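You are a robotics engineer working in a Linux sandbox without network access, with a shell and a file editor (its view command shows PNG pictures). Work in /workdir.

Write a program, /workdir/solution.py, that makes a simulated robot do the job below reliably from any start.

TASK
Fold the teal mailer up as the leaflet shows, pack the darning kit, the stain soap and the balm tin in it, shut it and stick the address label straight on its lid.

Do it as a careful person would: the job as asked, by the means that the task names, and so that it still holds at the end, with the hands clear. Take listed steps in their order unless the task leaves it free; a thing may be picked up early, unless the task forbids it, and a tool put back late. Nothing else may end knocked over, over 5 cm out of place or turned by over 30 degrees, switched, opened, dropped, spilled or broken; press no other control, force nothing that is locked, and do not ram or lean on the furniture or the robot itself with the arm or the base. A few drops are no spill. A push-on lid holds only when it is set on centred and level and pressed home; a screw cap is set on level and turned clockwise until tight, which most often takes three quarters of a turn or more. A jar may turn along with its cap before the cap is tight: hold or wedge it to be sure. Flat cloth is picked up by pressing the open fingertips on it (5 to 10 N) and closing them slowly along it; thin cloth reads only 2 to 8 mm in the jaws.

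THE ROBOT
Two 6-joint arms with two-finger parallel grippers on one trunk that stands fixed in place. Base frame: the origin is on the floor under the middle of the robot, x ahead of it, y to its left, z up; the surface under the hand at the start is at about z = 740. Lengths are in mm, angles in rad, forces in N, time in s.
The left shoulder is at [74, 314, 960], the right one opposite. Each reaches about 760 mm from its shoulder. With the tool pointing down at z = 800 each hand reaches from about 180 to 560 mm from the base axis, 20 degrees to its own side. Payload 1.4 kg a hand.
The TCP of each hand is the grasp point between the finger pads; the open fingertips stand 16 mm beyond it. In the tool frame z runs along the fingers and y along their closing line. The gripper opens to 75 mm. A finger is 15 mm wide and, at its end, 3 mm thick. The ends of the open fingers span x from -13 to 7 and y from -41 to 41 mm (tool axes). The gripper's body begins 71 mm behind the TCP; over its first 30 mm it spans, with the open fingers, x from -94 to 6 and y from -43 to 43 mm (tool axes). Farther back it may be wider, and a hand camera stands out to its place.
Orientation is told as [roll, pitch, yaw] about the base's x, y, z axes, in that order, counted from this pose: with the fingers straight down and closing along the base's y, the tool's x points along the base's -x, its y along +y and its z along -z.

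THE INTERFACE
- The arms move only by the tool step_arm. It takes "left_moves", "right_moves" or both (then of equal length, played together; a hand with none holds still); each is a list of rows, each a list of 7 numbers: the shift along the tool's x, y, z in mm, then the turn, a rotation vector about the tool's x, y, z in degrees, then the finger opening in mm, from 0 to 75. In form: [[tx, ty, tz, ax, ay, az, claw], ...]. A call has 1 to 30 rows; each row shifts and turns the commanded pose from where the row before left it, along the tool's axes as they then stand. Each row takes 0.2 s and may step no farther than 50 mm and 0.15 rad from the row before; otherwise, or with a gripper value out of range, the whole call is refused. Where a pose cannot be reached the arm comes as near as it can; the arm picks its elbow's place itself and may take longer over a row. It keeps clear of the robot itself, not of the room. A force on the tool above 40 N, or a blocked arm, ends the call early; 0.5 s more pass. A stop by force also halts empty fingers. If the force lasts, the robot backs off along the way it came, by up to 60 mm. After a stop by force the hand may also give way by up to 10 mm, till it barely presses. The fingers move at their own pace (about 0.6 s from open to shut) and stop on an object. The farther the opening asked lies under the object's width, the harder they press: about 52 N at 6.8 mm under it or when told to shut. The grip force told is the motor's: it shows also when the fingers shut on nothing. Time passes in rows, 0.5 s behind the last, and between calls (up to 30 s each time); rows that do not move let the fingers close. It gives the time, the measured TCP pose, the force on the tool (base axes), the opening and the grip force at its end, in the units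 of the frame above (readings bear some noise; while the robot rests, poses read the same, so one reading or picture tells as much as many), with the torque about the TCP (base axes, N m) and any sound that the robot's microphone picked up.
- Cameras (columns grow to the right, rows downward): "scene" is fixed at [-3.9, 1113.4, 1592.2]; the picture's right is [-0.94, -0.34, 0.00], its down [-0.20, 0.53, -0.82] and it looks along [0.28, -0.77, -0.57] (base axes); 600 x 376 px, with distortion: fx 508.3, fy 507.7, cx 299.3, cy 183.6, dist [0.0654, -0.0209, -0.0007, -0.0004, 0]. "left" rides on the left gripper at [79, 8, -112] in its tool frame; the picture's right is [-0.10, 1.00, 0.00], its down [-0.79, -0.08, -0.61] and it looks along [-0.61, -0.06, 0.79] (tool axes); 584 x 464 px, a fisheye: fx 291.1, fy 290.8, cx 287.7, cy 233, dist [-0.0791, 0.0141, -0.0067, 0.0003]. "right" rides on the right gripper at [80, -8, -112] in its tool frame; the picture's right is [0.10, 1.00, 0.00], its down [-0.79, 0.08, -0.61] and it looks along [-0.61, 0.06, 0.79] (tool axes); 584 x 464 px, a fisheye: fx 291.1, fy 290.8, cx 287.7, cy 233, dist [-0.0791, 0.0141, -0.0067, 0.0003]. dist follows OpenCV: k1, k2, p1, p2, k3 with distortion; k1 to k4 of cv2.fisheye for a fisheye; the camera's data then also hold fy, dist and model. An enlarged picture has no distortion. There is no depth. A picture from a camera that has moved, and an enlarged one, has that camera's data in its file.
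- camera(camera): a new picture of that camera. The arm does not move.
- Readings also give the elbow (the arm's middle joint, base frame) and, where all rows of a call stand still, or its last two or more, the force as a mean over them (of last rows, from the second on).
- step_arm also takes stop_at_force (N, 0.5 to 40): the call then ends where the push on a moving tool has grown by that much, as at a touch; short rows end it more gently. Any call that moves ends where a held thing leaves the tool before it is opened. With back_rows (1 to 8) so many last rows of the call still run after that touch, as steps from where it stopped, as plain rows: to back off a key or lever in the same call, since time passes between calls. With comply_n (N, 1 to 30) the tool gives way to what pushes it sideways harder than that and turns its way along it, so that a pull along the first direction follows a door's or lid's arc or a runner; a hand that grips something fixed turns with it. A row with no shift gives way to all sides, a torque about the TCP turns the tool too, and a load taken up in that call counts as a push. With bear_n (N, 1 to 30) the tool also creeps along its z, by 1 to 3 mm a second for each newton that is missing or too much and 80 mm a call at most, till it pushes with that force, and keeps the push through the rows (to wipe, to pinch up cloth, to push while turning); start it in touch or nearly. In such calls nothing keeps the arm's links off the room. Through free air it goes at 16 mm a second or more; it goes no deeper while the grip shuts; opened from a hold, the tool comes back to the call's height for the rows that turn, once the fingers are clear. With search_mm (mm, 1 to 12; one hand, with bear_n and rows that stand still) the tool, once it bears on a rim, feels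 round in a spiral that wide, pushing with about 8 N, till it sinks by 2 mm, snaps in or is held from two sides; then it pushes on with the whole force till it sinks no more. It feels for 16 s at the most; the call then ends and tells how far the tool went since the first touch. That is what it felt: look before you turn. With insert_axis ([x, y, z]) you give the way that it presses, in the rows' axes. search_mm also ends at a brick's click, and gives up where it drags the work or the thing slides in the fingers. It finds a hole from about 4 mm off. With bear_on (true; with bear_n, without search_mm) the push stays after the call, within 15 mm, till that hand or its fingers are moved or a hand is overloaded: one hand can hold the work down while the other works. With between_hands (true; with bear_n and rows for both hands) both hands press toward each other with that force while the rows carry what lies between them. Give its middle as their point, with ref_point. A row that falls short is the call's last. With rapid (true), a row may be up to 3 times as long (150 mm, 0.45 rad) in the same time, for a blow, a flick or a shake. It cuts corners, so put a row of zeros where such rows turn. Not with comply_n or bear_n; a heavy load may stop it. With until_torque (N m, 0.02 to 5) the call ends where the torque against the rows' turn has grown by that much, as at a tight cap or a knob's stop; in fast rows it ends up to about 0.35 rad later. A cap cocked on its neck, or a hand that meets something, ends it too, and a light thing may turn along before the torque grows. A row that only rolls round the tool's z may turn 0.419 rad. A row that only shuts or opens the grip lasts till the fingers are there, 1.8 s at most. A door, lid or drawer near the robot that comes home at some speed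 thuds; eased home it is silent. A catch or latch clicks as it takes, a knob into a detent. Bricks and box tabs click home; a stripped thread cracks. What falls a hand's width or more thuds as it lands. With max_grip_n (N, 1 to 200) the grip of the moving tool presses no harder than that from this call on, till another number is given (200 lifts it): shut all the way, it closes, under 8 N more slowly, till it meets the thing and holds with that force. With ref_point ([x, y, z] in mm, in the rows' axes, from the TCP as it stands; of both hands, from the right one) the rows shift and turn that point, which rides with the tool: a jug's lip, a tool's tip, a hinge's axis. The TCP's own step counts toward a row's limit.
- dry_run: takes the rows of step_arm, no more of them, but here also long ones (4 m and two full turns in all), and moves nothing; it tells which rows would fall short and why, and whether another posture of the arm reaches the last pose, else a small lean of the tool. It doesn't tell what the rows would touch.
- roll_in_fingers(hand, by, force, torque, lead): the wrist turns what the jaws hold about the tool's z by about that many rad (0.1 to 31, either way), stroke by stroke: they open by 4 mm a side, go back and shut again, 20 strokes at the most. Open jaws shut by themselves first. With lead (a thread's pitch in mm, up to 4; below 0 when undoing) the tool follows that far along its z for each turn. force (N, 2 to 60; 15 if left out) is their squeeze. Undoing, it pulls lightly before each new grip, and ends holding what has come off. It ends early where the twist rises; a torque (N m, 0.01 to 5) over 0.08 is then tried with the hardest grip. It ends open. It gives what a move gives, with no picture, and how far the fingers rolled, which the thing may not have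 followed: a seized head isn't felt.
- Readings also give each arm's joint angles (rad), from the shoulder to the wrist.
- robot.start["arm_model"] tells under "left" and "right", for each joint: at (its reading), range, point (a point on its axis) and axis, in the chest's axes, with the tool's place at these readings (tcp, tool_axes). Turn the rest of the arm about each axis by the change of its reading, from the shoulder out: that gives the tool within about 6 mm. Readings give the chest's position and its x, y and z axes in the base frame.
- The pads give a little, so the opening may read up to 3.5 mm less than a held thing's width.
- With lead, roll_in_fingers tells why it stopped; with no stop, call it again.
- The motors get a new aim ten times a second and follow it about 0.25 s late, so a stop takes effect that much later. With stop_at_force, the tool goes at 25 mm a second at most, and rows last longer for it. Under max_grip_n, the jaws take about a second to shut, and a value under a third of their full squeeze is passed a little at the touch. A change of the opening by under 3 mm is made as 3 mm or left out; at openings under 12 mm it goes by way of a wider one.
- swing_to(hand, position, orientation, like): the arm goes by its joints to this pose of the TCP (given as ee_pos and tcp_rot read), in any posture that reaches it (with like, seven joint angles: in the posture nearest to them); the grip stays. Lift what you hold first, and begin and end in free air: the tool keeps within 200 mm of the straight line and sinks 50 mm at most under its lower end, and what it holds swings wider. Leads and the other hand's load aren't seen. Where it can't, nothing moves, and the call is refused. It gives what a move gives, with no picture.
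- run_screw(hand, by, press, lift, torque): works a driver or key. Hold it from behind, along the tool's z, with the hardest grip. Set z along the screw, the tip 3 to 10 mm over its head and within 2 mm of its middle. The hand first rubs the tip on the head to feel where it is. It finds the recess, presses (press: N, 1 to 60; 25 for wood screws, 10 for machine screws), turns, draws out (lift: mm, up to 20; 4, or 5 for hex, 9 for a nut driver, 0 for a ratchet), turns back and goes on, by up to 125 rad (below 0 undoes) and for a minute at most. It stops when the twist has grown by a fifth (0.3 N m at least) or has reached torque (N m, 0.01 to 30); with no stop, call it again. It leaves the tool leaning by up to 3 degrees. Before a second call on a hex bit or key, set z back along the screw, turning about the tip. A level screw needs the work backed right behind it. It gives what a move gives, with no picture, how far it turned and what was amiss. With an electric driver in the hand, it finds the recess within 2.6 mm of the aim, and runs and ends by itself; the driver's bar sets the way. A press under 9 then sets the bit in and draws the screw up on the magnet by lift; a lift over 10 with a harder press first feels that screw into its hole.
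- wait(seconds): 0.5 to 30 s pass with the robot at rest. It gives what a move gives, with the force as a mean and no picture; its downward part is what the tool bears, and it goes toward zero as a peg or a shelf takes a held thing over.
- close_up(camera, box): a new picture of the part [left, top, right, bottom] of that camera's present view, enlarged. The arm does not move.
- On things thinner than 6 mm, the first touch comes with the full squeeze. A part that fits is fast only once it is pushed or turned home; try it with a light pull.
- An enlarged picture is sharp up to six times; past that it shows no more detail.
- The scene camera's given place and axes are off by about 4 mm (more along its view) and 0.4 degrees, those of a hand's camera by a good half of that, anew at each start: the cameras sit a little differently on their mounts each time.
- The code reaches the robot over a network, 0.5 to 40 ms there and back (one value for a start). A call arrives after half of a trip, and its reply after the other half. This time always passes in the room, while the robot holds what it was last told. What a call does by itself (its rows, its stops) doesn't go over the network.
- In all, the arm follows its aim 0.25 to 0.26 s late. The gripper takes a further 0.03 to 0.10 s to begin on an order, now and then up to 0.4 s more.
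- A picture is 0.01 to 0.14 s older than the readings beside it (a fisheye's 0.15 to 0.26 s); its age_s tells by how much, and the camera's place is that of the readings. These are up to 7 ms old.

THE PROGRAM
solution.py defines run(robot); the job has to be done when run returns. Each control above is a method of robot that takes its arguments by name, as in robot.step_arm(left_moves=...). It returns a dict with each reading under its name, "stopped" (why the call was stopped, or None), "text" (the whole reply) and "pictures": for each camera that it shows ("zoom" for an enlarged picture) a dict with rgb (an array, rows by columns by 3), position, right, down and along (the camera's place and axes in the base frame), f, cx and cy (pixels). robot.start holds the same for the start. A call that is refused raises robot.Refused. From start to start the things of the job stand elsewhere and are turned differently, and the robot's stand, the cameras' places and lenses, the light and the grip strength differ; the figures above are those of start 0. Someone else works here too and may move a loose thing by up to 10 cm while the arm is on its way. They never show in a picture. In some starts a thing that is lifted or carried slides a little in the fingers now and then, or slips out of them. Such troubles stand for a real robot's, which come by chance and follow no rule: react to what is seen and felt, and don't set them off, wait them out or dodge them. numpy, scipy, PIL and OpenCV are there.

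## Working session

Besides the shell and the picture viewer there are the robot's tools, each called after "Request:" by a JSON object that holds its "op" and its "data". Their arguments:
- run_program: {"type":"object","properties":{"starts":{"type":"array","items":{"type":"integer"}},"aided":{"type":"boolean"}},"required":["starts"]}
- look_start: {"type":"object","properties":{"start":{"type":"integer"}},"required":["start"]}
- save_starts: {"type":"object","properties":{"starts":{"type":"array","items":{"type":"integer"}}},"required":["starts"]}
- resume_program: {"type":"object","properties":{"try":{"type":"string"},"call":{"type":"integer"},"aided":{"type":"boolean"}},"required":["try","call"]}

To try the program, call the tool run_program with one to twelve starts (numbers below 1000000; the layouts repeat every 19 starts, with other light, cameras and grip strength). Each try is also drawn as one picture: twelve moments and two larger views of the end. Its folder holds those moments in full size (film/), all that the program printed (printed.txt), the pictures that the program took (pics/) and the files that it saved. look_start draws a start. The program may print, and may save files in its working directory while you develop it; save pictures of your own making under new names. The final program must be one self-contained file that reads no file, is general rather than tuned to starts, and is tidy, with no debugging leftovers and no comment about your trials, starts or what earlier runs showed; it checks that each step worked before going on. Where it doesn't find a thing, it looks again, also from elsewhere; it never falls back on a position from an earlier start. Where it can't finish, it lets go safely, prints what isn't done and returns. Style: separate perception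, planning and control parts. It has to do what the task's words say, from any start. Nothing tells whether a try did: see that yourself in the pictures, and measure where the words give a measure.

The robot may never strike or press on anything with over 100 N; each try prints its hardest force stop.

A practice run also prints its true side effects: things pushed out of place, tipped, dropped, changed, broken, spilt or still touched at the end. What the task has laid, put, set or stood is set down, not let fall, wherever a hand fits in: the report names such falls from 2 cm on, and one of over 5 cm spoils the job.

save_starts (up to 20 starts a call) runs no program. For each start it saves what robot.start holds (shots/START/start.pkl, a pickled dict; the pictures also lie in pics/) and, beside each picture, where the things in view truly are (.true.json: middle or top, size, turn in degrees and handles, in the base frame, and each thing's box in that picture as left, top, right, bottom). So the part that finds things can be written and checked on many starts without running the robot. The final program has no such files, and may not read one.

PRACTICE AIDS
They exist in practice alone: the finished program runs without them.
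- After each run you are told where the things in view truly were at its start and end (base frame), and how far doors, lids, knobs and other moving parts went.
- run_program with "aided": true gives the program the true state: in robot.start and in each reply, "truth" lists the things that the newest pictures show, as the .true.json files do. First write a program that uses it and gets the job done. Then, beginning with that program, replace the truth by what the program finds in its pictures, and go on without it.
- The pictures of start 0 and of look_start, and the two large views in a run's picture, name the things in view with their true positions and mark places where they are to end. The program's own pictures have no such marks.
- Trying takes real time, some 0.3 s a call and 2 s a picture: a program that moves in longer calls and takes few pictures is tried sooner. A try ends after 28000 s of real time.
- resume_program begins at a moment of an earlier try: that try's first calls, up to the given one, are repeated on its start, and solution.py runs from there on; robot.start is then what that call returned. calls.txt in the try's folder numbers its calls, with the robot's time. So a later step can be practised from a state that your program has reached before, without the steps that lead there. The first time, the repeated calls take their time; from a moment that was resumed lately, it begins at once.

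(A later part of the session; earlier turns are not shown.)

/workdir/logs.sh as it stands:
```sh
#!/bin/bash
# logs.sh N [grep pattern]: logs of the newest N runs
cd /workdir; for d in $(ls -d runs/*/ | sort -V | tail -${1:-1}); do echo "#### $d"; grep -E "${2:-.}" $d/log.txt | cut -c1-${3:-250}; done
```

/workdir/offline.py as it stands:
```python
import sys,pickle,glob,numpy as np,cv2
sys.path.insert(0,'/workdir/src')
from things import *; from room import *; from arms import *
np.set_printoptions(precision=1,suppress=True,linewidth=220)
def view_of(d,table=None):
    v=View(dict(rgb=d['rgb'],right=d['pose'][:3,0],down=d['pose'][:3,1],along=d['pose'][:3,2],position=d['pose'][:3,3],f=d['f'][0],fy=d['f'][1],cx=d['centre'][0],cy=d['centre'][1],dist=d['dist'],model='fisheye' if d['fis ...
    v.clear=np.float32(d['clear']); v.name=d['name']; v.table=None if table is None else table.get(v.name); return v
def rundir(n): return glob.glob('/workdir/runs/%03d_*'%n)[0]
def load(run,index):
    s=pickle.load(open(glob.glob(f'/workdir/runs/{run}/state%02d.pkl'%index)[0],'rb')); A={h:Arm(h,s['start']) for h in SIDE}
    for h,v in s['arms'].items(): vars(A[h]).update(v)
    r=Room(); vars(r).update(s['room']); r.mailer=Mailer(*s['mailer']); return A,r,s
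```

Request:
{"op": "run_program", "data": {"starts": [7,3,5,8,9,10], "aided": true}}

```text
start 7: the program ran to its end; ended at 926 s after 422 calls; force stops 0; side effects: cp label is still touched; picture: runs/111_start7/film.png
truly, at the start (base frame, mm): teal mailer middle [406.0, 30.0, 741.0], turned -70.0 degrees; darning kit middle [538.0, 412.0, 748.0], turned -142.0 degrees; teal mailer inside top [409.0, 32.0, 743.0], turned -70.0 degrees; stain soap middle [440.0, 423.0, 748.0], turned -103.0 degrees; balm tin middle [676.0, 329.0, 748.0], turned 122.0 degrees; address label middle [544.0, -217.0, 815.0], turned -110.0 degrees; teal mailer front wall middle [313.0, -2.0, 741.0], turned to 0.0 degrees (shut 90.0, open 0.0); teal mailer right front ear middle [357.0, -123.0, 741.0], turned to -0.0 degrees (shut 90.0, open 0.0); teal mailer left front ear middle [271.0, 119.0, 741.0], turned to -0.0 degrees (shut 90.0, open 0.0); teal mailer left inner wall middle [335.0, 230.0, 741.0], turned to 0.0 degrees (shut 90.0, open 0.0); teal mailer left wall top middle [347.0, 195.0, 741.0], turned to 0.0 degrees (shut 90.0, open 0.0); teal mailer right outer wall middle [451.0, -99.0, 741.0], turned to 0.0 degrees (shut 90.0, open 0.0); teal mailer left outer wall middle [360.0, 160.0, 741.0], turned to 0.0 degrees (shut 90.0, open 0.0); teal mailer right wall top middle [464.0, -134.0, 741.0], turned to 0.0 degrees (shut 90.0, open 0.0); teal mailer left back ear middle [454.0, 184.0, 741.0], turned to 0.0 degrees (shut 90.0, open 0.0); teal mailer right inner wall middle [476.0, -169.0, 741.0], turned to 0.0 degrees (shut 90.0, open 0.0)
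truly, at the end (base frame, mm): teal mailer middle [390.0, 23.0, 741.0], turned -93.0 degrees; address label middle [420.0, -9.0, 910.0], turned 132.0 degrees; teal mailer right wall top middle [385.0, -77.0, 809.0], turned to 91.7 degrees (shut 90.0, open 0.0); teal mailer lid middle [390.0, 23.0, 807.0], turned to 91.1 degrees (shut 90.0, open 0.0); teal mailer right lid wing middle [386.0, -63.0, 782.0], turned to 103.2 degrees (shut 90.0, open 0.0); teal mailer right inner wall middle [385.0, -74.0, 776.0], turned to 87.7 degrees (shut 90.0, open 0.0); teal mailer right outer wall middle [385.0, -81.0, 776.0], turned to 89.6 degrees (shut 90.0, open 0.0); teal mailer back wall middle [453.0, 20.0, 776.0], turned to 91.0 degrees (shut 90.0, open 0.0); teal mailer tuck flap middle [329.0, 26.0, 774.0], turned to 88.5 degrees (shut 90.0, open 0.0); teal mailer front wall middle [326.0, 26.0, 775.0], turned to 89.3 degrees (shut 90.0, open 0.0); teal mailer left wall top middle [395.0, 123.0, 809.0], turned to 91.7 degrees (shut 90.0, open 0.0); teal mailer left lid wing middle [395.0, 109.0, 782.0], turned to 102.5 degrees (shut 90.0, open 0.0); teal mailer left inner wall middle [395.0, 119.0, 776.0], turned to 87.7 degrees (shut 90.0, open 0.0); teal mailer left outer wall middle [395.0, 126.0, 776.0], turned to 89.6 degrees (shut 90.0, open 0.0); label feeder middle [579.0, -230.0, 777.0], turned -110.0 degrees; mailer leaflet middle [855.0, -8.0, 873.0], turned -99.0 degrees
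truly, parts that move: teal mailer front wall turns from 90 (shut) to 0 (open) degrees: 0 at the start, 0 to 89.5 on the way, 89.3 at the end; teal mailer right front ear turns from 90 (shut) to 0 (open) degrees: -0 at the start, -0 to 152.3 on the way, 89.6 at the end; teal mailer left front ear turns from 90 (shut) to 0 (open) degrees: -0 at the start, -0 to 153.1 on the way, 89.6 at the end; teal mailer left inner wall turns from 90 (shut) to 0 (open) degrees: 0 at the start, 0 to 111.2 on the way, 87.7 at the end; teal mailer left wall top turns from 90 (shut) to 0 (open) degrees: 0 at the start, 0 to 98 on the way, 91.7 at the end; teal mailer right outer wall turns from 90 (shut) to 0 (open) degrees: 0 at the start, -1.1 to 90.4 on the way, 89.6 at the end; teal mailer left outer wall turns from 90 (shut) to 0 (open) degrees: 0 at the start, -0.2 to 90.4 on the way, 89.6 at the end; teal mailer right wall top turns from 90 (shut) to 0 (open) degrees: 0 at the start, 0 to 98.2 on the way, 91.7 at the end

start 3: the program ran to its end; ended at 1060 s after 508 calls; force stops 0; side effects: cp label is still touched; picture: runs/111_start3/film.png
truly, at the start (base frame, mm): teal mailer middle [234.0, -29.0, 741.0], turned -102.0 degrees; darning kit middle [418.0, 192.0, 748.0], turned -132.0 degrees; teal mailer inside top [238.0, -30.0, 743.0], turned -102.0 degrees; stain soap middle [255.0, 275.0, 748.0], turned -137.0 degrees; balm tin middle [379.0, 354.0, 748.0], turned 83.0 degrees; address label middle [465.0, -410.0, 815.0], turned -82.0 degrees; teal mailer back wall middle [331.0, -49.0, 741.0], turned to -0.0 degrees (shut 90.0, open 0.0); teal mailer left inner wall middle [278.0, 178.0, 741.0], turned to 0.0 degrees (shut 90.0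, open 0.0); teal mailer right outer wall middle [206.0, -163.0, 741.0], turned to 0.0 degrees (shut 90.0, open 0.0); teal mailer left wall top middle [270.0, 142.0, 741.0], turned to 0.0 degrees (shut 90.0, open 0.0); teal mailer right back ear middle [303.0, -175.0, 741.0], turned to 0.0 degrees (shut 90.0, open 0.0); teal mailer front wall middle [139.0, -9.0, 741.0], turned to 0.0 degrees (shut 90.0, open 0.0); teal mailer right wall top middle [198.0, -200.0, 741.0], turned to 0.0 degrees (shut 90.0, open 0.0); teal mailer left outer wall middle [263.0, 106.0, 741.0], turned to 0.0 degrees (shut 90.0, open 0.0); teal mailer lid middle [425.0, -69.0, 741.0], turned to -0.0 degrees (shut 90.0, open 0.0); teal mailer left back ear middle [356.0, 77.0, 741.0], turned to 0.0 degrees (shut 90.0, open 0.0)
truly, at the end (base frame, mm): teal mailer middle [396.0, 36.0, 741.0], turned -91.0 degrees; address label middle [399.0, 0.0, 903.0], turned 126.0 degrees; teal mailer right wall top middle [394.0, -64.0, 809.0], turned to 90.9 degrees (shut 90.0, open 0.0); teal mailer lid middle [397.0, 36.0, 812.0], turned to 87.2 degrees (shut 90.0, open 0.0); teal mailer right lid wing middle [393.0, -50.0, 787.0], turned to 103.2 degrees (shut 90.0, open 0.0); teal mailer right inner wall middle [394.0, -60.0, 776.0], turned to 88.5 degrees (shut 90.0, open 0.0); teal mailer right outer wall middle [394.0, -67.0, 776.0], turned to 89.6 degrees (shut 90.0, open 0.0); teal mailer tuck flap middle [335.0, 37.0, 784.0], turned to 92.3 degrees (shut 90.0, open 0.0); teal mailer back wall middle [460.0, 35.0, 776.0], turned to 90.6 degrees (shut 90.0, open 0.0); teal mailer front wall middle [332.0, 37.0, 775.0], turned to 89.5 degrees (shut 90.0, open 0.0); teal mailer left lid wing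 middle [397.0, 116.0, 790.0], turned to 118.4 degrees (shut 90.0, open 0.0); teal mailer left wall top middle [398.0, 136.0, 810.0], turned to 83.9 degrees (shut 90.0, open 0.0); teal mailer left inner wall middle [398.0, 133.0, 777.0], turned to 95.5 degrees (shut 90.0, open 0.0); teal mailer left outer wall middle [398.0, 140.0, 776.0], turned to 89.6 degrees (shut 90.0, open 0.0); mailer leaflet middle [734.0, -149.0, 873.0], turned -91.0 degrees; label feeder middle [502.0, -405.0, 777.0], turned -82.0 degrees
truly, parts that move: teal mailer back wall turns from 90 (shut) to 0 (open) degrees: -0 at the start, -0 to 161.9 on the way, 90.6 at the end; teal mailer left inner wall turns from 90 (shut) to 0 (open) degrees: 0 at the start, 0 to 108.5 on the way, 95.5 at the end; teal mailer right outer wall turns from 90 (shut) to 0 (open) degrees: 0 at the start, -2.8 to 90.3 on the way, 89.6 at the end; teal mailer left wall top turns from 90 (shut) to 0 (open) degrees: 0 at the start, 0 to 87.5 on the way, 83.9 at the end; teal mailer right back ear turns from 90 (shut) to 0 (open) degrees: 0 at the start, -77.3 to 148.3 on the way, 89.6 at the end; teal mailer front wall turns from 90 (shut) to 0 (open) degrees: 0 at the start, 0 to 89.5 on the way, 89.5 at the end; teal mailer right wall top turns from 90 (shut) to 0 (open) degrees: 0 at the start, 0 to 98 on the way, 90.9 at the end; teal mailer left outer wall turns from 90 (shut) to 0 (open) degrees: 0 at the start, -0.2 to 90.4 on the way, 89.6 at the end

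start 5: the program ran to its end; ended at 898 s after 410 calls; force stops 0; side effects: none; picture: runs/111_start5/film.png
truly, at the start (base frame, mm): teal mailer middle [240.0, -27.0, 741.0], turned -94.0 degrees; darning kit middle [262.0, 427.0, 748.0], turned 163.0 degrees; teal mailer inside top [244.0, -27.0, 743.0], turned -94.0 degrees; stain soap middle [458.0, 244.0, 748.0], turned 19.0 degrees; balm tin middle [577.0, 145.0, 748.0], turned -99.0 degrees; address label middle [425.0, -346.0, 815.0], turned -104.0 degrees; teal mailer left inner wall middle [256.0, 184.0, 741.0], turned to 0.0 degrees (shut 90.0, open 0.0); teal mailer left back ear middle [346.0, 94.0, 741.0], turned to 0.0 degrees (shut 90.0, open 0.0); teal mailer left wall top middle [253.0, 148.0, 741.0], turned to 0.0 degrees (shut 90.0, open 0.0); teal mailer left outer wall middle [250.0, 110.0, 741.0], turned to 0.0 degrees (shut 90.0, open 0.0); teal mailer left lid wing middle [444.0, 75.0, 741.0], turned to 0.0 degrees (shut 90.0, open 0.0); teal mailer back wall middle [338.0, -34.0, 741.0], turned to -0.0 degrees (shut 90.0, open 0.0); teal mailer right outer wall middle [229.0, -164.0, 741.0], turned to 0.0 degrees (shut 90.0, open 0.0); teal mailer right back ear middle [326.0, -162.0, 741.0], turned to 0.0 degrees (shut 90.0, open 0.0); teal mailer front wall middle [142.0, -19.0, 741.0], turned to 0.0 degrees (shut 90.0, open 0.0); teal mailer right wall top middle [226.0, -201.0, 741.0], turned to 0.0 degrees (shut 90.0, open 0.0)
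truly, at the end (base frame, mm): teal mailer middle [395.0, 31.0, 741.0], turned -90.0 degrees; darning kit middle [390.0, 81.0, 751.0], turned -173.0 degrees; teal mailer inside top [399.0, 31.0, 743.0], turned -90.0 degrees; stain soap middle [389.0, -18.0, 751.0], turned 0.0 degrees; balm tin middle [399.0, 30.0, 751.0], turned -172.0 degrees; address label middle [425.0, -346.0, 815.0], turned -104.0 degrees; teal mailer tuck flap middle [334.0, 32.0, 886.0], turned to 51.8 degrees (shut 90.0, open 0.0); teal mailer left lid wing middle [394.0, 118.0, 833.0], turned to 102.5 degrees (shut 90.0, open 0.0); teal mailer lid middle [411.0, 31.0, 851.0], turned to 47.6 degrees (shut 90.0, open 0.0); teal mailer left wall top middle [395.0, 132.0, 809.0], turned to 91.3 degrees (shut 90.0, open 0.0); teal mailer front wall middle [331.0, 32.0, 775.0], turned to 90.8 degrees (shut 90.0, open 0.0); teal mailer left front ear middle [360.0, 132.0, 774.0], turned to 89.6 degrees (shut 90.0, open 0.0); teal mailer right lid wing middle [394.0, -55.0, 833.0], turned to 103.2 degrees (shut 90.0, open 0.0); teal mailer left inner wall middle [395.0, 128.0, 776.0], turned to 88.1 degrees (shut 90.0, open 0.0); teal mailer left outer wall middle [395.0, 135.0, 776.0], turned to 89.6 degrees (shut 90.0, open 0.0); teal mailer right wall top middle [395.0, -69.0, 809.0], turned to 92.6 degrees (shut 90.0, open 0.0)
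truly, parts that move: teal mailer left inner wall turns from 90 (shut) to 0 (open) degrees: 0 at the start, 0 to 110.5 on the way, 88.1 at the end; teal mailer left back ear turns from 90 (shut) to 0 (open) degrees: 0 at the start, -77.2 to 152.9 on the way, 89.6 at the end; teal mailer left wall top turns from 90 (shut) to 0 (open) degrees: 0 at the start, 0 to 97.8 on the way, 91.3 at the end; teal mailer left outer wall turns from 90 (shut) to 0 (open) degrees: 0 at the start, -0.2 to 90.3 on the way, 89.6 at the end; teal mailer left lid wing turns from 90 (shut) to 0 (open) degrees: 0 at the start, -24.3 to 172 on the way, 102.5 at the end; teal mailer back wall turns from 90 (shut) to 0 (open) degrees: -0 at the start, -0 to 161.9 on the way, 91.1 at the end; teal mailer right outer wall turns from 90 (shut) to 0 (open) degrees: 0 at the start, -2.8 to 90.4 on the way, 89.6 at the end; teal mailer right back ear turns from 90 (shut) to 0 (open) degrees: 0 at the start, -77.2 to 153.9 on the way, 89.6 at the end

start 8: the program ran to its end; ended at 490 s after 229 calls; force stops 0; side effects: care parcel front is still touched; picture: runs/111_start8/film.png
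truly, at the start (base frame, mm): teal mailer middle [375.0, 11.0, 741.0], turned -107.0 degrees; darning kit middle [364.0, 318.0, 748.0], turned -55.0 degrees; teal mailer inside top [379.0, 10.0, 743.0], turned -107.0 degrees; stain soap middle [547.0, 312.0, 748.0], turned -142.0 degrees; balm tin middle [652.0, 316.0, 748.0], turned 17.0 degrees; address label middle [439.0, -367.0, 815.0], turned -68.0 degrees; teal mailer right front ear middle [245.0, -84.0, 741.0], turned to -0.0 degrees (shut 90.0, open 0.0); teal mailer right outer wall middle [334.0, -121.0, 741.0], turned to 0.0 degrees (shut 90.0, open 0.0); teal mailer front wall middle [281.0, 39.0, 741.0], turned to 0.0 degrees (shut 90.0, open 0.0); teal mailer right wall top middle [324.0, -157.0, 741.0], turned to 0.0 degrees (shut 90.0, open 0.0); teal mailer right inner wall middle [313.0, -192.0, 741.0], turned to 0.0 degrees (shut 90.0, open 0.0); teal mailer left front ear middle [320.0, 162.0, 741.0], turned to -0.0 degrees (shut 90.0, open 0.0); teal mailer right back ear middle [429.0, -141.0, 741.0], turned to 0.0 degrees (shut 90.0, open 0.0); teal mailer left wall top middle [426.0, 178.0, 741.0], turned to 0.0 degrees (shut 90.0, open 0.0); teal mailer left inner wall middle [437.0, 213.0, 741.0], turned to 0.0 degrees (shut 90.0, open 0.0); teal mailer left outer wall middle [415.0, 142.0, 741.0], turned to 0.0 degrees (shut 90.0, open 0.0)
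truly, at the end (base frame, mm): teal mailer middle [403.0, 5.0, 742.0], turned -94.0 degrees; darning kit middle [473.0, 427.0, 748.0], turned 18.0 degrees; teal mailer inside top [407.0, 5.0, 743.0], turned -94.0 degrees; stain soap middle [547.0, 312.0, 748.0], turned -142.0 degrees; balm tin middle [418.0, 524.0, 748.0], turned 57.0 degrees; address label middle [439.0, -367.0, 815.0], turned -68.0 degrees; teal mailer right front ear middle [326.0, -118.0, 774.0], turned to 0.9 degrees (shut 90.0, open 0.0); teal mailer front wall middle [334.0, 10.0, 775.0], turned to 82.5 degrees (shut 90.0, open 0.0); teal mailer left lid wing middle [480.0, 118.0, 873.0], turned to -8.2 degrees (shut 90.0, open 0.0); teal mailer left back ear middle [445.0, 103.0, 775.0], turned to 88.6 degrees (shut 90.0, open 0.0); teal mailer left front ear middle [356.0, 135.0, 776.0], turned to 25.9 degrees (shut 90.0, open 0.0); teal mailer left inner wall middle [415.0, 178.0, 786.0], turned to 56.9 degrees (shut 90.0, open 0.0); teal mailer right outer wall middle [393.0, -132.0, 742.0], turned to 0.0 degrees (shut 90.0, open 0.0); teal mailer left outer wall middle [412.0, 142.0, 745.0], turned to 6.0 degrees (shut 90.0, open 0.0); teal mailer lid middle [469.0, 1.0, 872.0], turned to -0.2 degrees (shut 90.0, open 0.0); teal mailer left wall top middle [415.0, 179.0, 751.0], turned to 32.9 degrees (shut 90.0, open 0.0)
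truly, parts that move: teal mailer right front ear turns from 90 (shut) to 0 (open) degrees: -0 at the start, -0 to 2 on the way, 0.9 at the end; teal mailer right outer wall turns from 90 (shut) to 0 (open) degrees: 0 at the start, 0 to 2.4 on the way, 0 at the end; teal mailer front wall turns from 90 (shut) to 0 (open) degrees: 0 at the start, 0 to 85.9 on the way, 82.5 at the end; teal mailer right wall top turns from 90 (shut) to 0 (open) degrees: 0 at the start, 0 to 0.8 on the way, 0.7 at the end; teal mailer right inner wall turns from 90 (shut) to 0 (open) degrees: 0 at the start, 0 to 0.6 on the way, 0.6 at the end; teal mailer left front ear turns from 90 (shut) to 0 (open) degrees: -0 at the start, -0 to 157.6 on the way, 25.9 at the end; teal mailer right back ear turns from 90 (shut) to 0 (open) degrees: 0 at the start, -77.2 to 1.3 on the way, -31.5 at the end; teal mailer left wall top turns from 90 (shut) to 0 (open) degrees: 0 at the start, 0 to 83.3 on the way, 32.9 at the end

start 9: the program ran to its end; ended at 863 s after 402 calls; force stops 0; side effects: none; picture: runs/111_start9/film.png
truly, at the start (base frame, mm): teal mailer middle [436.0, 37.0, 741.0], turned -104.0 degrees; darning kit middle [434.0, 381.0, 748.0], turned -53.0 degrees; teal mailer inside top [440.0, 36.0, 743.0], turned -104.0 degrees; stain soap middle [655.0, 276.0, 748.0], turned -172.0 degrees; balm tin middle [629.0, 367.0, 748.0], turned 85.0 degrees; address label middle [432.0, -355.0, 815.0], turned -90.0 degrees; teal mailer left front ear middle [373.0, 185.0, 741.0], turned to -0.0 degrees (shut 90.0, open 0.0); label feeder middle [470.0, -354.0, 777.0], turned -90.0 degrees; teal mailer left wall top middle [478.0, 207.0, 741.0],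 turned to 0.0 degrees (shut 90.0, open 0.0); teal mailer left inner wall middle [486.0, 243.0, 741.0], turned to 0.0 degrees (shut 90.0, open 0.0); teal mailer left outer wall middle [469.0, 171.0, 741.0], turned to 0.0 degrees (shut 90.0, open 0.0); teal mailer front wall middle [341.0, 60.0, 741.0], turned to 0.0 degrees (shut 90.0, open 0.0); teal mailer right inner wall middle [385.0, -168.0, 741.0], turned to 0.0 degrees (shut 90.0, open 0.0); teal mailer left back ear middle [560.0, 139.0, 741.0], turned to 0.0 degrees (shut 90.0, open 0.0); teal mailer right wall top middle [394.0, -133.0, 741.0], turned to 0.0 degrees (shut 90.0, open 0.0); teal mailer right front ear middle [311.0, -65.0, 741.0], turned to -0.0 degrees (shut 90.0, open 0.0)
truly, at the end (base frame, mm): address label middle [395.0, 35.0, 809.0], turned -84.0 degrees; label feeder middle [470.0, -354.0, 777.0], turned -90.0 degrees; teal mailer left wall top middle [402.0, 130.0, 809.0], turned to 91.3 degrees (shut 90.0, open 0.0); teal mailer left outer wall middle [402.0, 134.0, 776.0], turned to 89.6 degrees (shut 90.0, open 0.0); teal mailer left inner wall middle [402.0, 127.0, 776.0], turned to 88.1 degrees (shut 90.0, open 0.0); teal mailer left lid wing middle [402.0, 117.0, 782.0], turned to 102.5 degrees (shut 90.0, open 0.0); teal mailer right wall top middle [394.0, -70.0, 809.0], turned to 92.2 degrees (shut 90.0, open 0.0); teal mailer right outer wall middle [394.0, -73.0, 776.0], turned to 89.6 degrees (shut 90.0, open 0.0); teal mailer right inner wall middle [394.0, -66.0, 776.0], turned to 87.2 degrees (shut 90.0, open 0.0); teal mailer right lid wing middle [395.0, -56.0, 782.0], turned to 103.2 degrees (shut 90.0, open 0.0); teal mailer front wall middle [334.0, 33.0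, 775.0], turned to 89.4 degrees (shut 90.0, open 0.0); teal mailer tuck flap middle [337.0, 33.0, 774.0], turned to 88.4 degrees (shut 90.0, open 0.0); teal mailer lid middle [399.0, 30.0, 807.0], turned to 91.2 degrees (shut 90.0, open 0.0)
truly, parts that move: teal mailer left front ear turns from 90 (shut) to 0 (open) degrees: -0 at the start, -0 to 155.3 on the way, 89.6 at the end; teal mailer left wall top turns from 90 (shut) to 0 (open) degrees: 0 at the start, 0 to 97.7 on the way, 91.3 at the end; teal mailer left inner wall turns from 90 (shut) to 0 (open) degrees: 0 at the start, 0 to 111 on the way, 88.1 at the end; teal mailer left outer wall turns from 90 (shut) to 0 (open) degrees: 0 at the start, -0.1 to 90.4 on the way, 89.6 at the end; teal mailer front wall turns from 90 (shut) to 0 (open) degrees: 0 at the start, 0 to 89.5 on the way, 89.4 at the end; teal mailer right inner wall turns from 90 (shut) to 0 (open) degrees: 0 at the start, 0 to 110.6 on the way, 87.2 at the end; teal mailer left back ear turns from 90 (shut) to 0 (open) degrees: 0 at the start, -76.7 to 138.8 on the way, 89.6 at the end; teal mailer right wall top turns from 90 (shut) to 0 (open) degrees: 0 at the start, 0 to 98.1 on the way, 92.2 at the end

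start 10: the program ran to its end; ended at 892 s after 403 calls; force stops 0; side effects: cp label is still touched; picture: runs/111_start10/film.png
truly, at the start (base frame, mm): teal mailer middle [355.0, -101.0, 741.0], turned -77.0 degrees; darning kit middle [457.0, 308.0, 748.0], turned -3.0 degrees; teal mailer inside top [359.0, -100.0, 743.0], turned -77.0 degrees; stain soap middle [355.0, 352.0, 748.0], turned -60.0 degrees; balm tin middle [520.0, 210.0, 748.0], turned 162.0 degrees; address label middle [422.0, -401.0, 815.0], turned -100.0 degrees; teal mailer front wall middle [260.0, -123.0, 741.0], turned to 0.0 degrees (shut 90.0, open 0.0); teal mailer left inner wall middle [307.0, 105.0, 741.0], turned to 0.0 degrees (shut 90.0, open 0.0); teal mailer left outer wall middle [324.0, 33.0, 741.0], turned to 0.0 degrees (shut 90.0, open 0.0); teal mailer left front ear middle [232.0, 2.0, 741.0], turned to -0.0 degrees (shut 90.0, open 0.0); teal mailer back wall middle [451.0, -78.0, 741.0], turned to -0.0 degrees (shut 90.0, open 0.0); teal mailer left wall top middle [315.0, 69.0, 741.0], turned to 0.0 degrees (shut 90.0, open 0.0); teal mailer right front ear middle [291.0, -248.0, 741.0], turned to -0.0 degrees (shut 90.0, open 0.0); teal mailer right outer wall middle [387.0, -235.0, 741.0], turned to 0.0 degrees (shut 90.0, open 0.0); teal mailer left back ear middle [420.0, 47.0, 741.0], turned to 0.0 degrees (shut 90.0, open 0.0); teal mailer right wall top middle [395.0, -271.0, 741.0], turned to 0.0 degrees (shut 90.0, open 0.0)
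truly, at the end (base frame, mm): address label middle [415.0, 2.0, 898.0], turned -93.0 degrees; teal mailer lid middle [402.0, 26.0, 807.0], turned to 91.2 degrees (shut 90.0, open 0.0); teal mailer right wall top middle [396.0, -74.0, 809.0], turned to 92.3 degrees (shut 90.0, open 0.0); teal mailer front wall middle [337.0, 30.0, 775.0], turned to 89.4 degrees (shut 90.0, open 0.0); teal mailer tuck flap middle [340.0, 30.0, 774.0], turned to 88.4 degrees (shut 90.0, open 0.0); teal mailer right lid wing middle [397.0, -60.0, 782.0], turned to 103.2 degrees (shut 90.0, open 0.0); teal mailer left wall top middle [407.0, 126.0, 809.0], turned to 92.6 degrees (shut 90.0, open 0.0); teal mailer right inner wall middle [396.0, -70.0, 776.0], turned to 87.1 degrees (shut 90.0, open 0.0); teal mailer back wall middle [465.0, 23.0, 776.0], turned to 90.9 degrees (shut 90.0, open 0.0); teal mailer right outer wall middle [396.0, -77.0, 776.0], turned to 89.6 degrees (shut 90.0, open 0.0); teal mailer left lid wing middle [407.0, 113.0, 782.0], turned to 102.5 degrees (shut 90.0, open 0.0); teal mailer left inner wall middle [407.0, 123.0, 776.0], turned to 86.8 degrees (shut 90.0, open 0.0); teal mailer left outer wall middle [407.0, 130.0, 776.0], turned to 89.6 degrees (shut 90.0, open 0.0); mailer leaflet middle [806.0, -106.0, 873.0], turned -87.0 degrees
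truly, parts that move: teal mailer front wall turns from 90 (shut) to 0 (open) degrees: 0 at the start, 0 to 89.5 on the way, 89.4 at the end; teal mailer left inner wall turns from 90 (shut) to 0 (open) degrees: 0 at the start, 0 to 110.3 on the way, 86.8 at the end; teal mailer left outer wall turns from 90 (shut) to 0 (open) degrees: 0 at the start, -0.1 to 90.3 on the way, 89.6 at the end; teal mailer left front ear turns from 90 (shut) to 0 (open) degrees: -0 at the start, -0 to 156.3 on the way, 89.6 at the end; teal mailer back wall turns from 90 (shut) to 0 (open) degrees: -0 at the start, -0 to 161.9 on the way, 90.9 at the end; teal mailer left wall top turns from 90 (shut) to 0 (open) degrees: 0 at the start, 0 to 97.9 on the way, 92.6 at the end; teal mailer right front ear turns from 90 (shut) to 0 (open) degrees: -0 at the start, -0 to 156 on the way, 89.6 at the end; teal mailer right outer wall turns from 90 (shut) to 0 (open) degrees: 0 at the start, -3.4 to 90.3 on the way, 89.6 at the end
```

```bash
cd /workdir && ./logs.sh 6 'FAIL|STOP|heard|label c|== (9|14|19|20|END)' 230 | grep -v "held thing left" | sed -E 's/_move:42<//; s/<_run_code.*//'
```

```text
#### runs/111_start3/
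== 9 lock_wall('left',) call 251 t=532 TRUE 411,7,-8 t0 F88 lfe90 lbe90 lw-6 lo90 lt72 li108
    heard: click, click lock_wall:2220
== 14 lock_wall('right',) call 304 t=654 TRUE 411,66,9 t0 lfe90 lbe90 lo90 lt87 li94 rfe90 rbe90 ro90 rt70 ri110
    heard: click, click lock_wall:2216
== 19 stick_label call 463 t=1000 TRUE 394,33,-1 t0 F90 B91 L87 T92 lfe90 lbe90 lw118 lo90 lt84 li96
  label c466 misfit 0.5 (array([ 0.3, -0. ,  0. ]), array([ 0. ,  0. , -0.1]), array([ 465., -412.,  815.]), np.float64(8.1)) true [(array([ 467., -413.,  816.]), np.float64(8.4), 0)] fit_solid:56<find_label:2518<pick_label:
  label c468 misfit 0.6 (array([ 0.5, -1.2,  0. ]), array([0. , 0. , 0.5]), array([ 466., -413.,  815.]), np.float64(8.6)) true [(array([ 467., -413.,  816.]), np.float64(8.4), 0)] fit_solid:56<pick_label:2528<stick_label
  label c476 misfit inf None true [(array([409.,  13., 896.]), np.float64(0.4), 47)] fit_solid:56<label_in_hand:2543<stick_la
  label c478 misfit 3.6 (array([  3.7,  -7.3, -27.6]), array([ 0. , 30.1, -9.1]), array([394.,   5., 876.]), np.float64(-25.5)) true [(array([409.,  13., 896.]), np.float64(0.4), 47)] fit_solid:56<label_in_hand:2543<stick_la
  label c480 misfit 3.6 (array([  3.7,  -7.3, -27.6]), array([ 0. , 30.1, -9.1]), array([394.,   5., 876.]), np.float64(-25.5)) true [(array([409.,  13., 896.]), np.float64(0.4), 47)] fit_solid:56<label_in_hand:2543<stick_la
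  label c483 misfit inf None true [(array([ 444., -343.,  916.]), np.float64(-11.6), 78)] fit_solid:56<find_label:2518<pick_label:
  label c487 misfit inf None true [(array([ 437., -363.,  896.]), np.float64(-15.6), 79)] fit_solid:56<search:2001<find_label:2519
  label c491 misfit inf None true [(array([ 439., -366.,  896.]), np.float64(-14.6), 78)] fit_solid:56<search:2001<find_label:2519
  label c495 misfit inf None true [(array([ 498., -353.,  928.]), np.float64(-19.6), 67)] fit_solid:56<search:2001<find_label:2519
  label c499 misfit inf None true [(array([ 444., -372.,  894.]), np.float64(-27.6), 78)] fit_solid:56<search:2001<find_label:2519
  label c503 misfit inf None true [(array([ 392., -302.,  976.]), np.float64(-31.6), 78)] fit_solid:56<search:2001<find_label:2519
FAIL Trouble('the label is not to be seen') [('stick_label', 2552), ('pick_label', 2524), ('find_label', 2519), ('search', 2004)] call 505 TRUE 394,33,-1 t0 F90 B91 L87 T92 lw118 lt84 rbe90 rw103 ro90 rt91 ri88
#### runs/111_start5/
== 9 lock_wall('left',) call 187 t=413 TRUE 413,3,-10 t0 F86 lfe90 lbe90 lw-8 lo90 lt70 li110
    heard: click, click lock_wall:2216
== 14 lock_wall('right',) call 253 t=563 TRUE 407,63,11 t0 lfe90 lbe90 lo90 lt93 li87 rfe90 rbe90 ro90 rt73 ri107
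    heard: click, click lock_wall:2214
FAIL Trouble('the tuck flap has not gone into the box') [('shut_lid', 2500), ('press_lid', 2505)] call 407 TRUE 391,27,-1 t0 F91 L48 T52 lfe90 lw102 lo90 lt91 li88 rw103 rt93
#### runs/111_start7/
== 9 lock_wall('left',) call 155 t=358 TRUE 409,0,-9 t0 F86 lfe90 lbe90 lw-8 lo90 lt69 li111
    heard: click, click lock_wall:2220
== 14 lock_wall('right',) call 214 t=492 TRUE 406,159,6 t0 lfe90 lbe90 lo90 lt93 li87 rfe90 rbe90 ro90 rt69 ri111
    heard: click, click lock_wall:2215
== 19 stick_label call 377 t=857 TRUE 392,24,-3 t0 F89 B91 L91 T88 lfe90 lbe90 lw102 lo90 lt92 li88
  label c380 misfit 1.0 (array([-1.1,  1.8,  0. ]), array([0. , 0. , 0.2]), array([ 546., -213.,  815.]), np.float64(-19.2)) true [(array([ 544., -217.,  816.]), np.float64(-20.4), 0)] fit_solid:56<find_label:2518<pick_label:
  label c382 misfit 0.4 (array([ 2.4, -2.2,  0. ]), array([ 0.,  0., -0.]), array([ 547., -215.,  815.]), np.float64(-19.3)) true [(array([ 544., -217.,  816.]), np.float64(-20.4), 0)] fit_solid:56<pick_label:2528<stick_label
  label c390 misfit 6.5 (array([11.9, -8.8, -8.4]), array([  0. ,   5.7, -10.5]), array([411.,  -7., 884.]), np.float64(-17.8)) true [(array([410.,   1., 890.]), np.float64(-3.4), 46)] fit_solid:56<label_in_hand:2543<stick_la
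  label c392 misfit 5.9 (array([ 9.8, -5.5, -7.4]), array([ 0. ,  5.4, -3.5]), array([410.,  -3., 887.]), np.float64(-7.9)) true [(array([410.,   1., 890.]), np.float64(-3.4), 46)] fit_solid:56<label_in_hand:2543<stick_la
  label c394 misfit 5.1 (array([10.8, -6.6, -7.8]), array([ 0. ,  5.9, -6.1]), array([410.,  -5., 886.]), np.float64(-11.6)) true [(array([410.,   1., 890.]), np.float64(-3.4), 46)] fit_solid:56<label_in_hand:2543<stick_la
  label c397 misfit inf None true [(array([ 481., -161.,  892.]), np.float64(16.6), 74)] fit_solid:56<find_label:2518<pick_label:
  label c401 misfit inf None true [(array([ 561., -235.,  906.]), np.float64(8.6), 70)] fit_solid:56<search:2001<find_label:2519
  label c405 misfit inf None true [(array([ 125., -438.,  836.]), np.float64(250.6), 83)] fit_solid:56<search:2001<find_label:2519
  label c409 misfit inf None true [(array([ 484., -381.,  926.]), np.float64(161.6), 108)] fit_solid:56<search:2001<find_label:2519
  label c413 misfit inf None true [(array([ 567., -319.,  866.]), np.float64(162.6), 106)] fit_solid:56<search:2001<find_label:2519
  label c417 misfit inf None true [(array([ 489., -279.,  904.]), np.float64(197.6), 111)] fit_solid:56<search:2001<find_label:2519
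FAIL Trouble('the label is not to be seen') [('stick_label', 2552), ('pick_label', 2524), ('find_label', 2519), ('search', 2004)] call 419 TRUE 392,24,-3 t0 F89 B91 L91 T88 rfe90 rbe90 rw103 ro90 rt92 ri88
#### runs/111_start8/
== 9 lock_wall('left',) call 172 t=375 TRUE 405,6,-7 t0 F83 lfe90 lbe90 lw-8 lo90 lt68 li112
FAIL Trouble('the tabs of the left wall do not click in') [('lock_wall', 2226)] call 226 TRUE 396,8,-4 t0 F82 lfe26 lbe89 lw-8 lo6 lt33 li57
#### runs/111_start9/
== 9 lock_wall('left',) call 156 t=331 TRUE 408,-0,-8 t0 F86 lfe90 lbe90 lw-8 lo90 lt69 li111
    heard: click, click lock_wall:2216
== 14 lock_wall('right',) call 210 t=453 TRUE 407,78,11 t0 lfe90 lbe90 lo90 lt94 li87 rfe90 rbe90 ro90 rt70 ri110
    heard: click, click lock_wall:2216
== 19 stick_label call 358 t=782 TRUE 403,29,-2 t0 F89 B91 L91 T88 lfe90 lbe90 lw102 lo90 lt91 li88
  label c361 misfit 0.4 (array([-0.3, -0.5,  0. ]), array([ 0. ,  0. , -0.1]), array([ 432., -356.,  815.]), np.float64(-0.3)) true [(array([ 434., -357.,  816.]), np.float64(-0.3), 0)] fit_solid:56<find_label:2518<pick_label:
  label c363 misfit 0.5 (array([ 1.3, -0.9,  0. ]), array([0., 0., 1.]), array([ 433., -357.,  815.]), np.float64(0.6)) true [(array([ 434., -357.,  816.]), np.float64(-0.3), 0)] fit_solid:56<pick_label:2528<stick_label
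  label c371 misfit 1.9 (array([ 5.1, -9.9, -8.9]), array([ 0. ,  7.2, -8.5]), array([417.,  -2., 888.]), np.float64(-15.4)) true [(array([416.,   8., 898.]), np.float64(-2.3), 46)] fit_solid:56<label_in_hand:2543<stick_la
== 20 smooth_label call 383 t=834 TRUE 402,28,-2 t0 F89 B91 L91 T89 lfe90 lbe90 lw102 lo90 lt91 li88
  label c398 misfit 0.8 (array([-5.2,  4.9,  0. ]), array([0. , 0. , 9.1]), array([399.,  33., 809.]), np.float64(6.1)) true [(array([399.,  33., 810.]), np.float64(5.7), 2)] fit_solid:56<smooth_label:2582
FAIL Trouble('the label does not lie straight on the lid') [('smooth_label', 2585)] call 399 TRUE 402,28,-2 t0 lfe90 lbe90 lw102 lo90 lt91 li88 rfe90 ro90 rt92
#### runs/111_start10/
== 9 lock_wall('left',) call 187 t=412 TRUE 412,5,-8 t0 F87 lfe90 lbe90 lw-8 lo90 lt70 li110
    heard: click, click lock_wall:2214
== 14 lock_wall('right',) call 242 t=537 TRUE 402,61,8 t0 lfe90 lbe90 lo90 lt94 li87 rfe90 rbe90 ro90 rt70 ri110
    heard: click, click lock_wall:2220
== 19 stick_label call 391 t=871 TRUE 402,24,-3 t0 F89 B91 L91 T88 lfe90 lbe90 lw102 lo90 lt93 li87
  label c394 misfit 0.3 (array([ 0. , -0.1,  0. ]), array([ 0. ,  0. , -0.3]), array([ 424., -402.,  815.]), np.float64(-9.4)) true [(array([ 425., -403.,  816.]), np.float64(-9.6), 0)] fit_solid:56<find_label:2518<pick_label:
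  label c396 misfit 0.7 (array([ 0.9, -0.9,  0. ]), array([0. , 0. , 0.6]), array([ 424., -403.,  815.]), np.float64(-8.7)) true [(array([ 425., -403.,  816.]), np.float64(-9.6), 0)] fit_solid:56<pick_label:2528<stick_label
FAIL Trouble('the left hand finds no place to look from') [('stick_label', 2555), ('label_in_hand', 2541), ('view_from', 1912)] call 400 TRUE 402,24,-3 t0 F89 B91 L91 T88 lw102 lt93 rfe90 rbe90 rw103 ro90 rt92 ri87
```

```bash
cd /workdir && cat sm.py; sed -n 1,171p src/things.py
```

```text
from offline import *
def show(files,out='v/a.png',R=110,S=3):
    ims=[]
    for f in files:
        d=pickle.load(open(f,'rb')); V=[]
        for vd in d['views']:
            v=view_of(vd); v.table=vd['table']; V.append(v)
        T,m=fit_solid(V,d['name'],d['T'],*d['a'],**d['k'])
        print(f,d['name'],'misfit %.1f (was %.1f)'%(m,d['fit'][1]),None if T is None else (T[:3,3],round(heading(T),1)),d['truth'] and (apply(d['G'],d['truth']['centre']),d['truth']['yaw']+90+round(heading(d['G']),1),d['truth']['tilt']))
        for v in V:
            im=v.rgb.copy(); mask=colour_mask(v,v.table,d['name']); c=np.int32(v.project(d['T'][:3,3]))
            im=cv2.resize(im,None,fx=S,fy=S); mk=cv2.resize(np.uint8(mask),None,fx=S,fy=S,interpolation=cv2.INTER_NEAREST)
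            cv2.drawContours(im,cv2.findContours(mk,cv2.RETR_LIST,cv2.CHAIN_APPROX_NONE)[0],-1,(255,0,0),1)
            if T is not None: cv2.polylines(im,[cv2.convexHull(np.int32((v.project(apply(T,corners_of(d['name'])))+.5)*S))],True,(0,255,0),1)
            im=cv2.copyMakeBorder(im,*[R*S]*4,cv2.BORDER_CONSTANT); c=np.clip(c,0,[583,463])*S; ims.append(im[c[1]+R*S//3:c[1]+5*R*S//3,c[0]+R*S//3:c[0]+5*R*S//3])
    while len(ims)%3: ims.append(ims[0]*0)
    cv2.imwrite(out,np.vstack([np.hstack(ims[i:i+3]) for i in range(0,len(ims),3)])[...,::-1])
if __name__=='__main__': show(sys.argv[1:])
import cv2
import numpy as np
from scipy.optimize import least_squares
from geom import *
from camera import *
from mailer import *
from outline import *

ITEMS = {'darning kit': (75, 48, 17), 'balm tin': (50, 50, 17), 'stain soap': (70, 40, 17)}
LABEL = (90, 60, 0)
FEEDER = (118, 120, 75)
FEEDER_BEHIND_LABEL = 38.0


def colour_mask(view, table, name):
    red, blue, bright = view.hues(table)
    return {'darning kit': (red > 0.13) & (blue > 0.09) & (bright > 0.4),
            'stain soap': (blue < -0.33) & (red < 0.2) & (bright > 0.4),
            'balm tin': (red > 0.13) & (blue < -0.05) & (blue > -3.2 * red) & (bright < 0.72),
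            'label': (np.abs(red + 0.04) < 0.12) & (blue > 0.06) & (bright > 0.52),
            'feeder': (bright < 0.45) & (blue > 0.15) & (view.teal < TEAL),
            'table': (np.abs(red) < 0.06) & (np.abs(blue) < 0.09) & (bright > 0.45)}[name]


class TopView:
    """The working area seen from above, as a grid; rows run along x and columns along y."""
    CELL = 4.0
    X, Y = np.arange(40, 960, CELL), np.arange(-800, 800, CELL)

    def __init__(self, views, masks, z=0.0):
        """Each cell gets the mean of the masks, which run from -1 to 1, over the views that see it."""
        P = np.stack([*np.meshgrid(self.X, self.Y, indexing='ij'), np.full((len(self.X), len(self.Y)), TABLE + z)], -1)
        total, seen = np.zeros(P.shape[:2], np.float32), np.zeros(P.shape[:2], np.float32)
        for view, mask in zip(views, masks):
            uv = view.project(P)
            sees = view.sees(uv) & (unit(P - view.pose[:3, 3])[..., 2] < -0.35)
            total, seen = total + sees * sample(np.float32(mask), uv), seen + sees
        self.map, self.seen = np.float32(total / np.maximum(seen, 1)), seen > 0

    def match(self, shapes, yaws, band):
        """Where polygons with weights, and a band of the opposite round them, fit best: pose and score up to 1."""
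        r = int((max(np.linalg.norm(outline, axis=1).max() for outline, _ in shapes) + band) / self.CELL) + 2
        padded, best = cv2.copyMakeBorder(self.map, r, r, r, r, cv2.BORDER_CONSTANT, value=0), (-np.inf, None)
        for yaw in yaws:
            template = np.zeros((2 * r + 1, 2 * r + 1), np.float32)
            for outline, weight in shapes:
                corners = np.asarray(outline)[:, :2] @ rot(EZ, yaw)[:2, :2].T / self.CELL + r
                cv2.fillPoly(template, [np.int32(corners[:, ::-1] * 8)], weight, shift=3)
            ring = (cv2.distanceTransform(np.uint8(template == 0), cv2.DIST_L2, 3) < band / self.CELL) & (template == 0)
            inner, outer = template > 0, (template < 0) | ring
            template = np.float32(inner / inner.sum() - outer / outer.sum()) / 2
            _, score, _, (column, row) = cv2.minMaxLoc(cv2.matchTemplate(padded, template, cv2.TM_CCORR))
            if score > best[0]:
                best = score, lying(self.X[row], self.Y[column], yaw)
        return best[1], best[0]


def rectangle(size, x=0.0):
    return np.array([(x + a * size[0] / 2, b * size[1] / 2, 0) for a, b in ((1, 1), (-1, 1), (-1, -1), (1, -1))])


def corners_of(name):
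    """The corners of an item's solid shape, or of the label, about the middle of its underside."""
    size = ITEMS.get(name, LABEL)
    rim = [rot(EZ, a) @ EX * size[0] / 2 for a in range(0, 360, 10)] if name == 'balm tin' else rectangle(size)
    return np.vstack([rim, np.array(rim) + (0, 0, size[2])])


def rough_blank(views):
    masks = [np.where(v.teal > TEAL, 1, np.where(v.red > 90, -1, 0)) for v in views]
    shapes = [(outline + (-90, 0, 0), 1) for _, _, _, outline in PANELS.values()]
    T, score = TopView(views, masks).match(shapes, range(-180, 180, 4), 30)
    return T @ pose((-90, 0, 0)) if score > 0.45 else None


def table_colour(view, blank):
    """The colour of the bare table round the blank."""
    ring = [(90 + x, y, 0) for x in range(-160, 200, 20) for y in (-275, -260, 260, 275)]
    ring += [(x, s * y, 0) for x in range(140, 320, 15) for y in (170, 190, 210, 230) for s in (1, -1)]
    uv = view.project(apply(blank, ring))
    colours = sample(view.rgb.astype(np.float32), uv)[view.sees(uv)]
    return np.median(colours, 0) if len(colours) > 10 else None


def rough_item(views, name):
    masks = [2.0 * colour_mask(v, v.table, name) - 1 for v in views]
    shape = corners_of(name)
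    T, score = TopView(views, masks, 12).match([(shape[:len(shape) // 2], 1)], range(0, 180, 15), 16)
    return T if score > 0.4 else None


def rough_label(views):
    masks = [2.0 * colour_mask(v, v.table, 'feeder') - 1 for v in views]
    shapes = [(rectangle(FEEDER, FEEDER_BEHIND_LABEL), 1), (rectangle(LABEL), -1)]
    T, score = TopView(views, masks, FEEDER[2]).match(shapes, range(-180, 180, 6), 16)
    return shifted(T, (0, 0, FEEDER[2])) if score > 0.35 else None


def solid_parts(mask, scale, least):
    """A mask with its holes filled, and without spurs whose half width is under least (mm); scale is in pixels a mm."""
    def disc(radius):
        return cv2.getStructuringElement(cv2.MORPH_ELLIPSE, (max(1, round(radius * scale)) * 2 + 1,) * 2)
    mask = cv2.morphologyEx(mask, cv2.MORPH_CLOSE, disc(3.5))
    cv2.drawContours(mask, cv2.findContours(mask, cv2.RETR_EXTERNAL, cv2.CHAIN_APPROX_NONE)[0], -1, 1, cv2.FILLED)
    return mask & cv2.dilate(cv2.erode(mask, disc(least)), disc(1.5 * least))


def blob_near(view, name, T, reach, partly):
    """The rim of the patch of a thing's colour that lies nearest to T, among those that are wholly, or partly, in view."""
    mask = np.uint8(colour_mask(view, view.table, name))
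    centre = view.project(T[:3, 3])
    scale = view.f[0] / np.linalg.norm(T[:3, 3] - view.pose[:3, 3])
    if name == 'label':
        grey, middle = view.rgb.mean(-1), mask & cv2.circle(np.zeros_like(mask), np.int32(centre).tolist(), int(60 * scale), 1, -1)
        mask &= grey > 0.72 * np.percentile(grey[middle > 0] if middle.any() else grey, 80)
    mask = solid_parts(mask, scale, 4 if name == 'label' else 1.5)
    expected = cv2.contourArea(cv2.convexHull(np.float32(view.project(apply(T, corners_of(name))))))
    hulls = [cv2.convexHull(c)[:, 0].astype(float) for c in cv2.findContours(mask, cv2.RETR_EXTERNAL, cv2.CHAIN_APPROX_NONE)[0]]
    hulls = [h for h in hulls if 0.45 < cv2.contourArea(np.float32(h)) / expected < 2.0
             and np.linalg.norm(h.mean(0) - centre) < reach * scale and (partly or view.sees(h).all())]
    if not hulls:
        return None
    hull = min(hulls, key=lambda h: np.linalg.norm(h.mean(0) - centre))
    return hull + 0.4 * unit(hull - hull.mean(0))


def fit_solid(views, name, T, reach=130.0, free=(1, 1, 0, 0, 0, 1), partly=False):
    """The pose near T at which a thing's shape covers its patches best, and the misfit (mm); None if unseen.

    free tells which of the shifts and turns, along T's axes, may change.
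    """
    patches = [(v, hull) for v in views for hull in [blob_near(v, name, T, reach, partly)] if hull is not None]
    if not patches:
        return None, np.inf
    ways = np.array([(cosd(a), sind(a)) for a in range(0, 360, 10)])
    corners, free = corners_of(name), np.array(free, bool)

    def placed(x):
        change = np.zeros(6)
        change[free] = x
        return T @ pose(change[:3], exp_rot(np.radians(change[3:])))

    def errors(x):
        P, out = apply(placed(x), corners), []
        for view, hull in patches:
            scale = view.f[0] / np.linalg.norm(P.mean(0) - view.pose[:3, 3])
            out.append(((view.project(P) @ ways.T).max(0) - (hull @ ways.T).max(0)) / scale)
        return np.r_[np.concatenate(out), (0.1 if free.sum() > 3 else 1e-3) * x]

    starts = [np.r_[np.zeros(5), yaw][free] for yaw in ((0,) if name in ('label', 'balm tin') else (0, 60, -60))]
    best = min((least_squares(errors, x, loss='soft_l1') for x in starts), key=lambda s: s.cost)
    return placed(best.x), float(np.sqrt(np.mean(best.fun ** 2)))


def bare_table(views):
    """A top view's map of where there is nothing but the table or the blank on it."""
    top = TopView(views, [2.0 * (colour_mask(v, v.table, 'table') | (v.teal > TEAL)) - 1 for v in views])
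    return cv2.morphologyEx(np.uint8((top.map > 0) & top.seen), cv2.MORPH_CLOSE, np.ones((7, 7), np.uint8))


def is_bare(table, points):
    cells = np.int32(np.round((points[:, :2] - (TopView.X[0], TopView.Y[0])) / TopView.CELL))
    return ((cells >= 0) & (cells < table.shape)).all() and table[cells[:, 0], cells[:, 1]].all()


def leaflet_foot(table, blank):
    """How far ahead the table is bare behind the blank, where the leaflet stands."""
    X, end = TopView.X, apply(blank, [(316, 67, 0), (316, -67, 0)])
    ahead = X > end[:, 0].max() + 10
    taken = table[ahead][:, np.abs(TopView.Y - end[:, 1].mean()) < 150] == 0
    return np.percentile(np.where(taken.any(0), X[ahead][taken.argmax(0)], X[-1]), 35)
```

```bash
cd /workdir && python3 sm.py runs/111_start3/solid480.pkl runs/111_start7/solid394.pkl runs/111_start9/solid371.pkl
```

```text
runs/111_start3/solid480.pkl label misfit 3.6 (was 3.6) (array([394.5,   5.4, 876. ]), np.float64(-25.5)) (array([409.4,  13. , 895.5]), np.float64(0.4), 47)
runs/111_start7/solid394.pkl label misfit 5.1 (was 5.1) (array([410.4,  -4.5, 885.6]), np.float64(-11.6)) (array([409.6,   1.1, 890.5]), np.float64(-3.4), 46)
runs/111_start9/solid371.pkl label misfit 1.9 (was 1.9) (array([416.6,  -2.2, 888.5]), np.float64(-15.4)) (array([415.8,   7.6, 897.5]), np.float64(-2.3), 46)
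```

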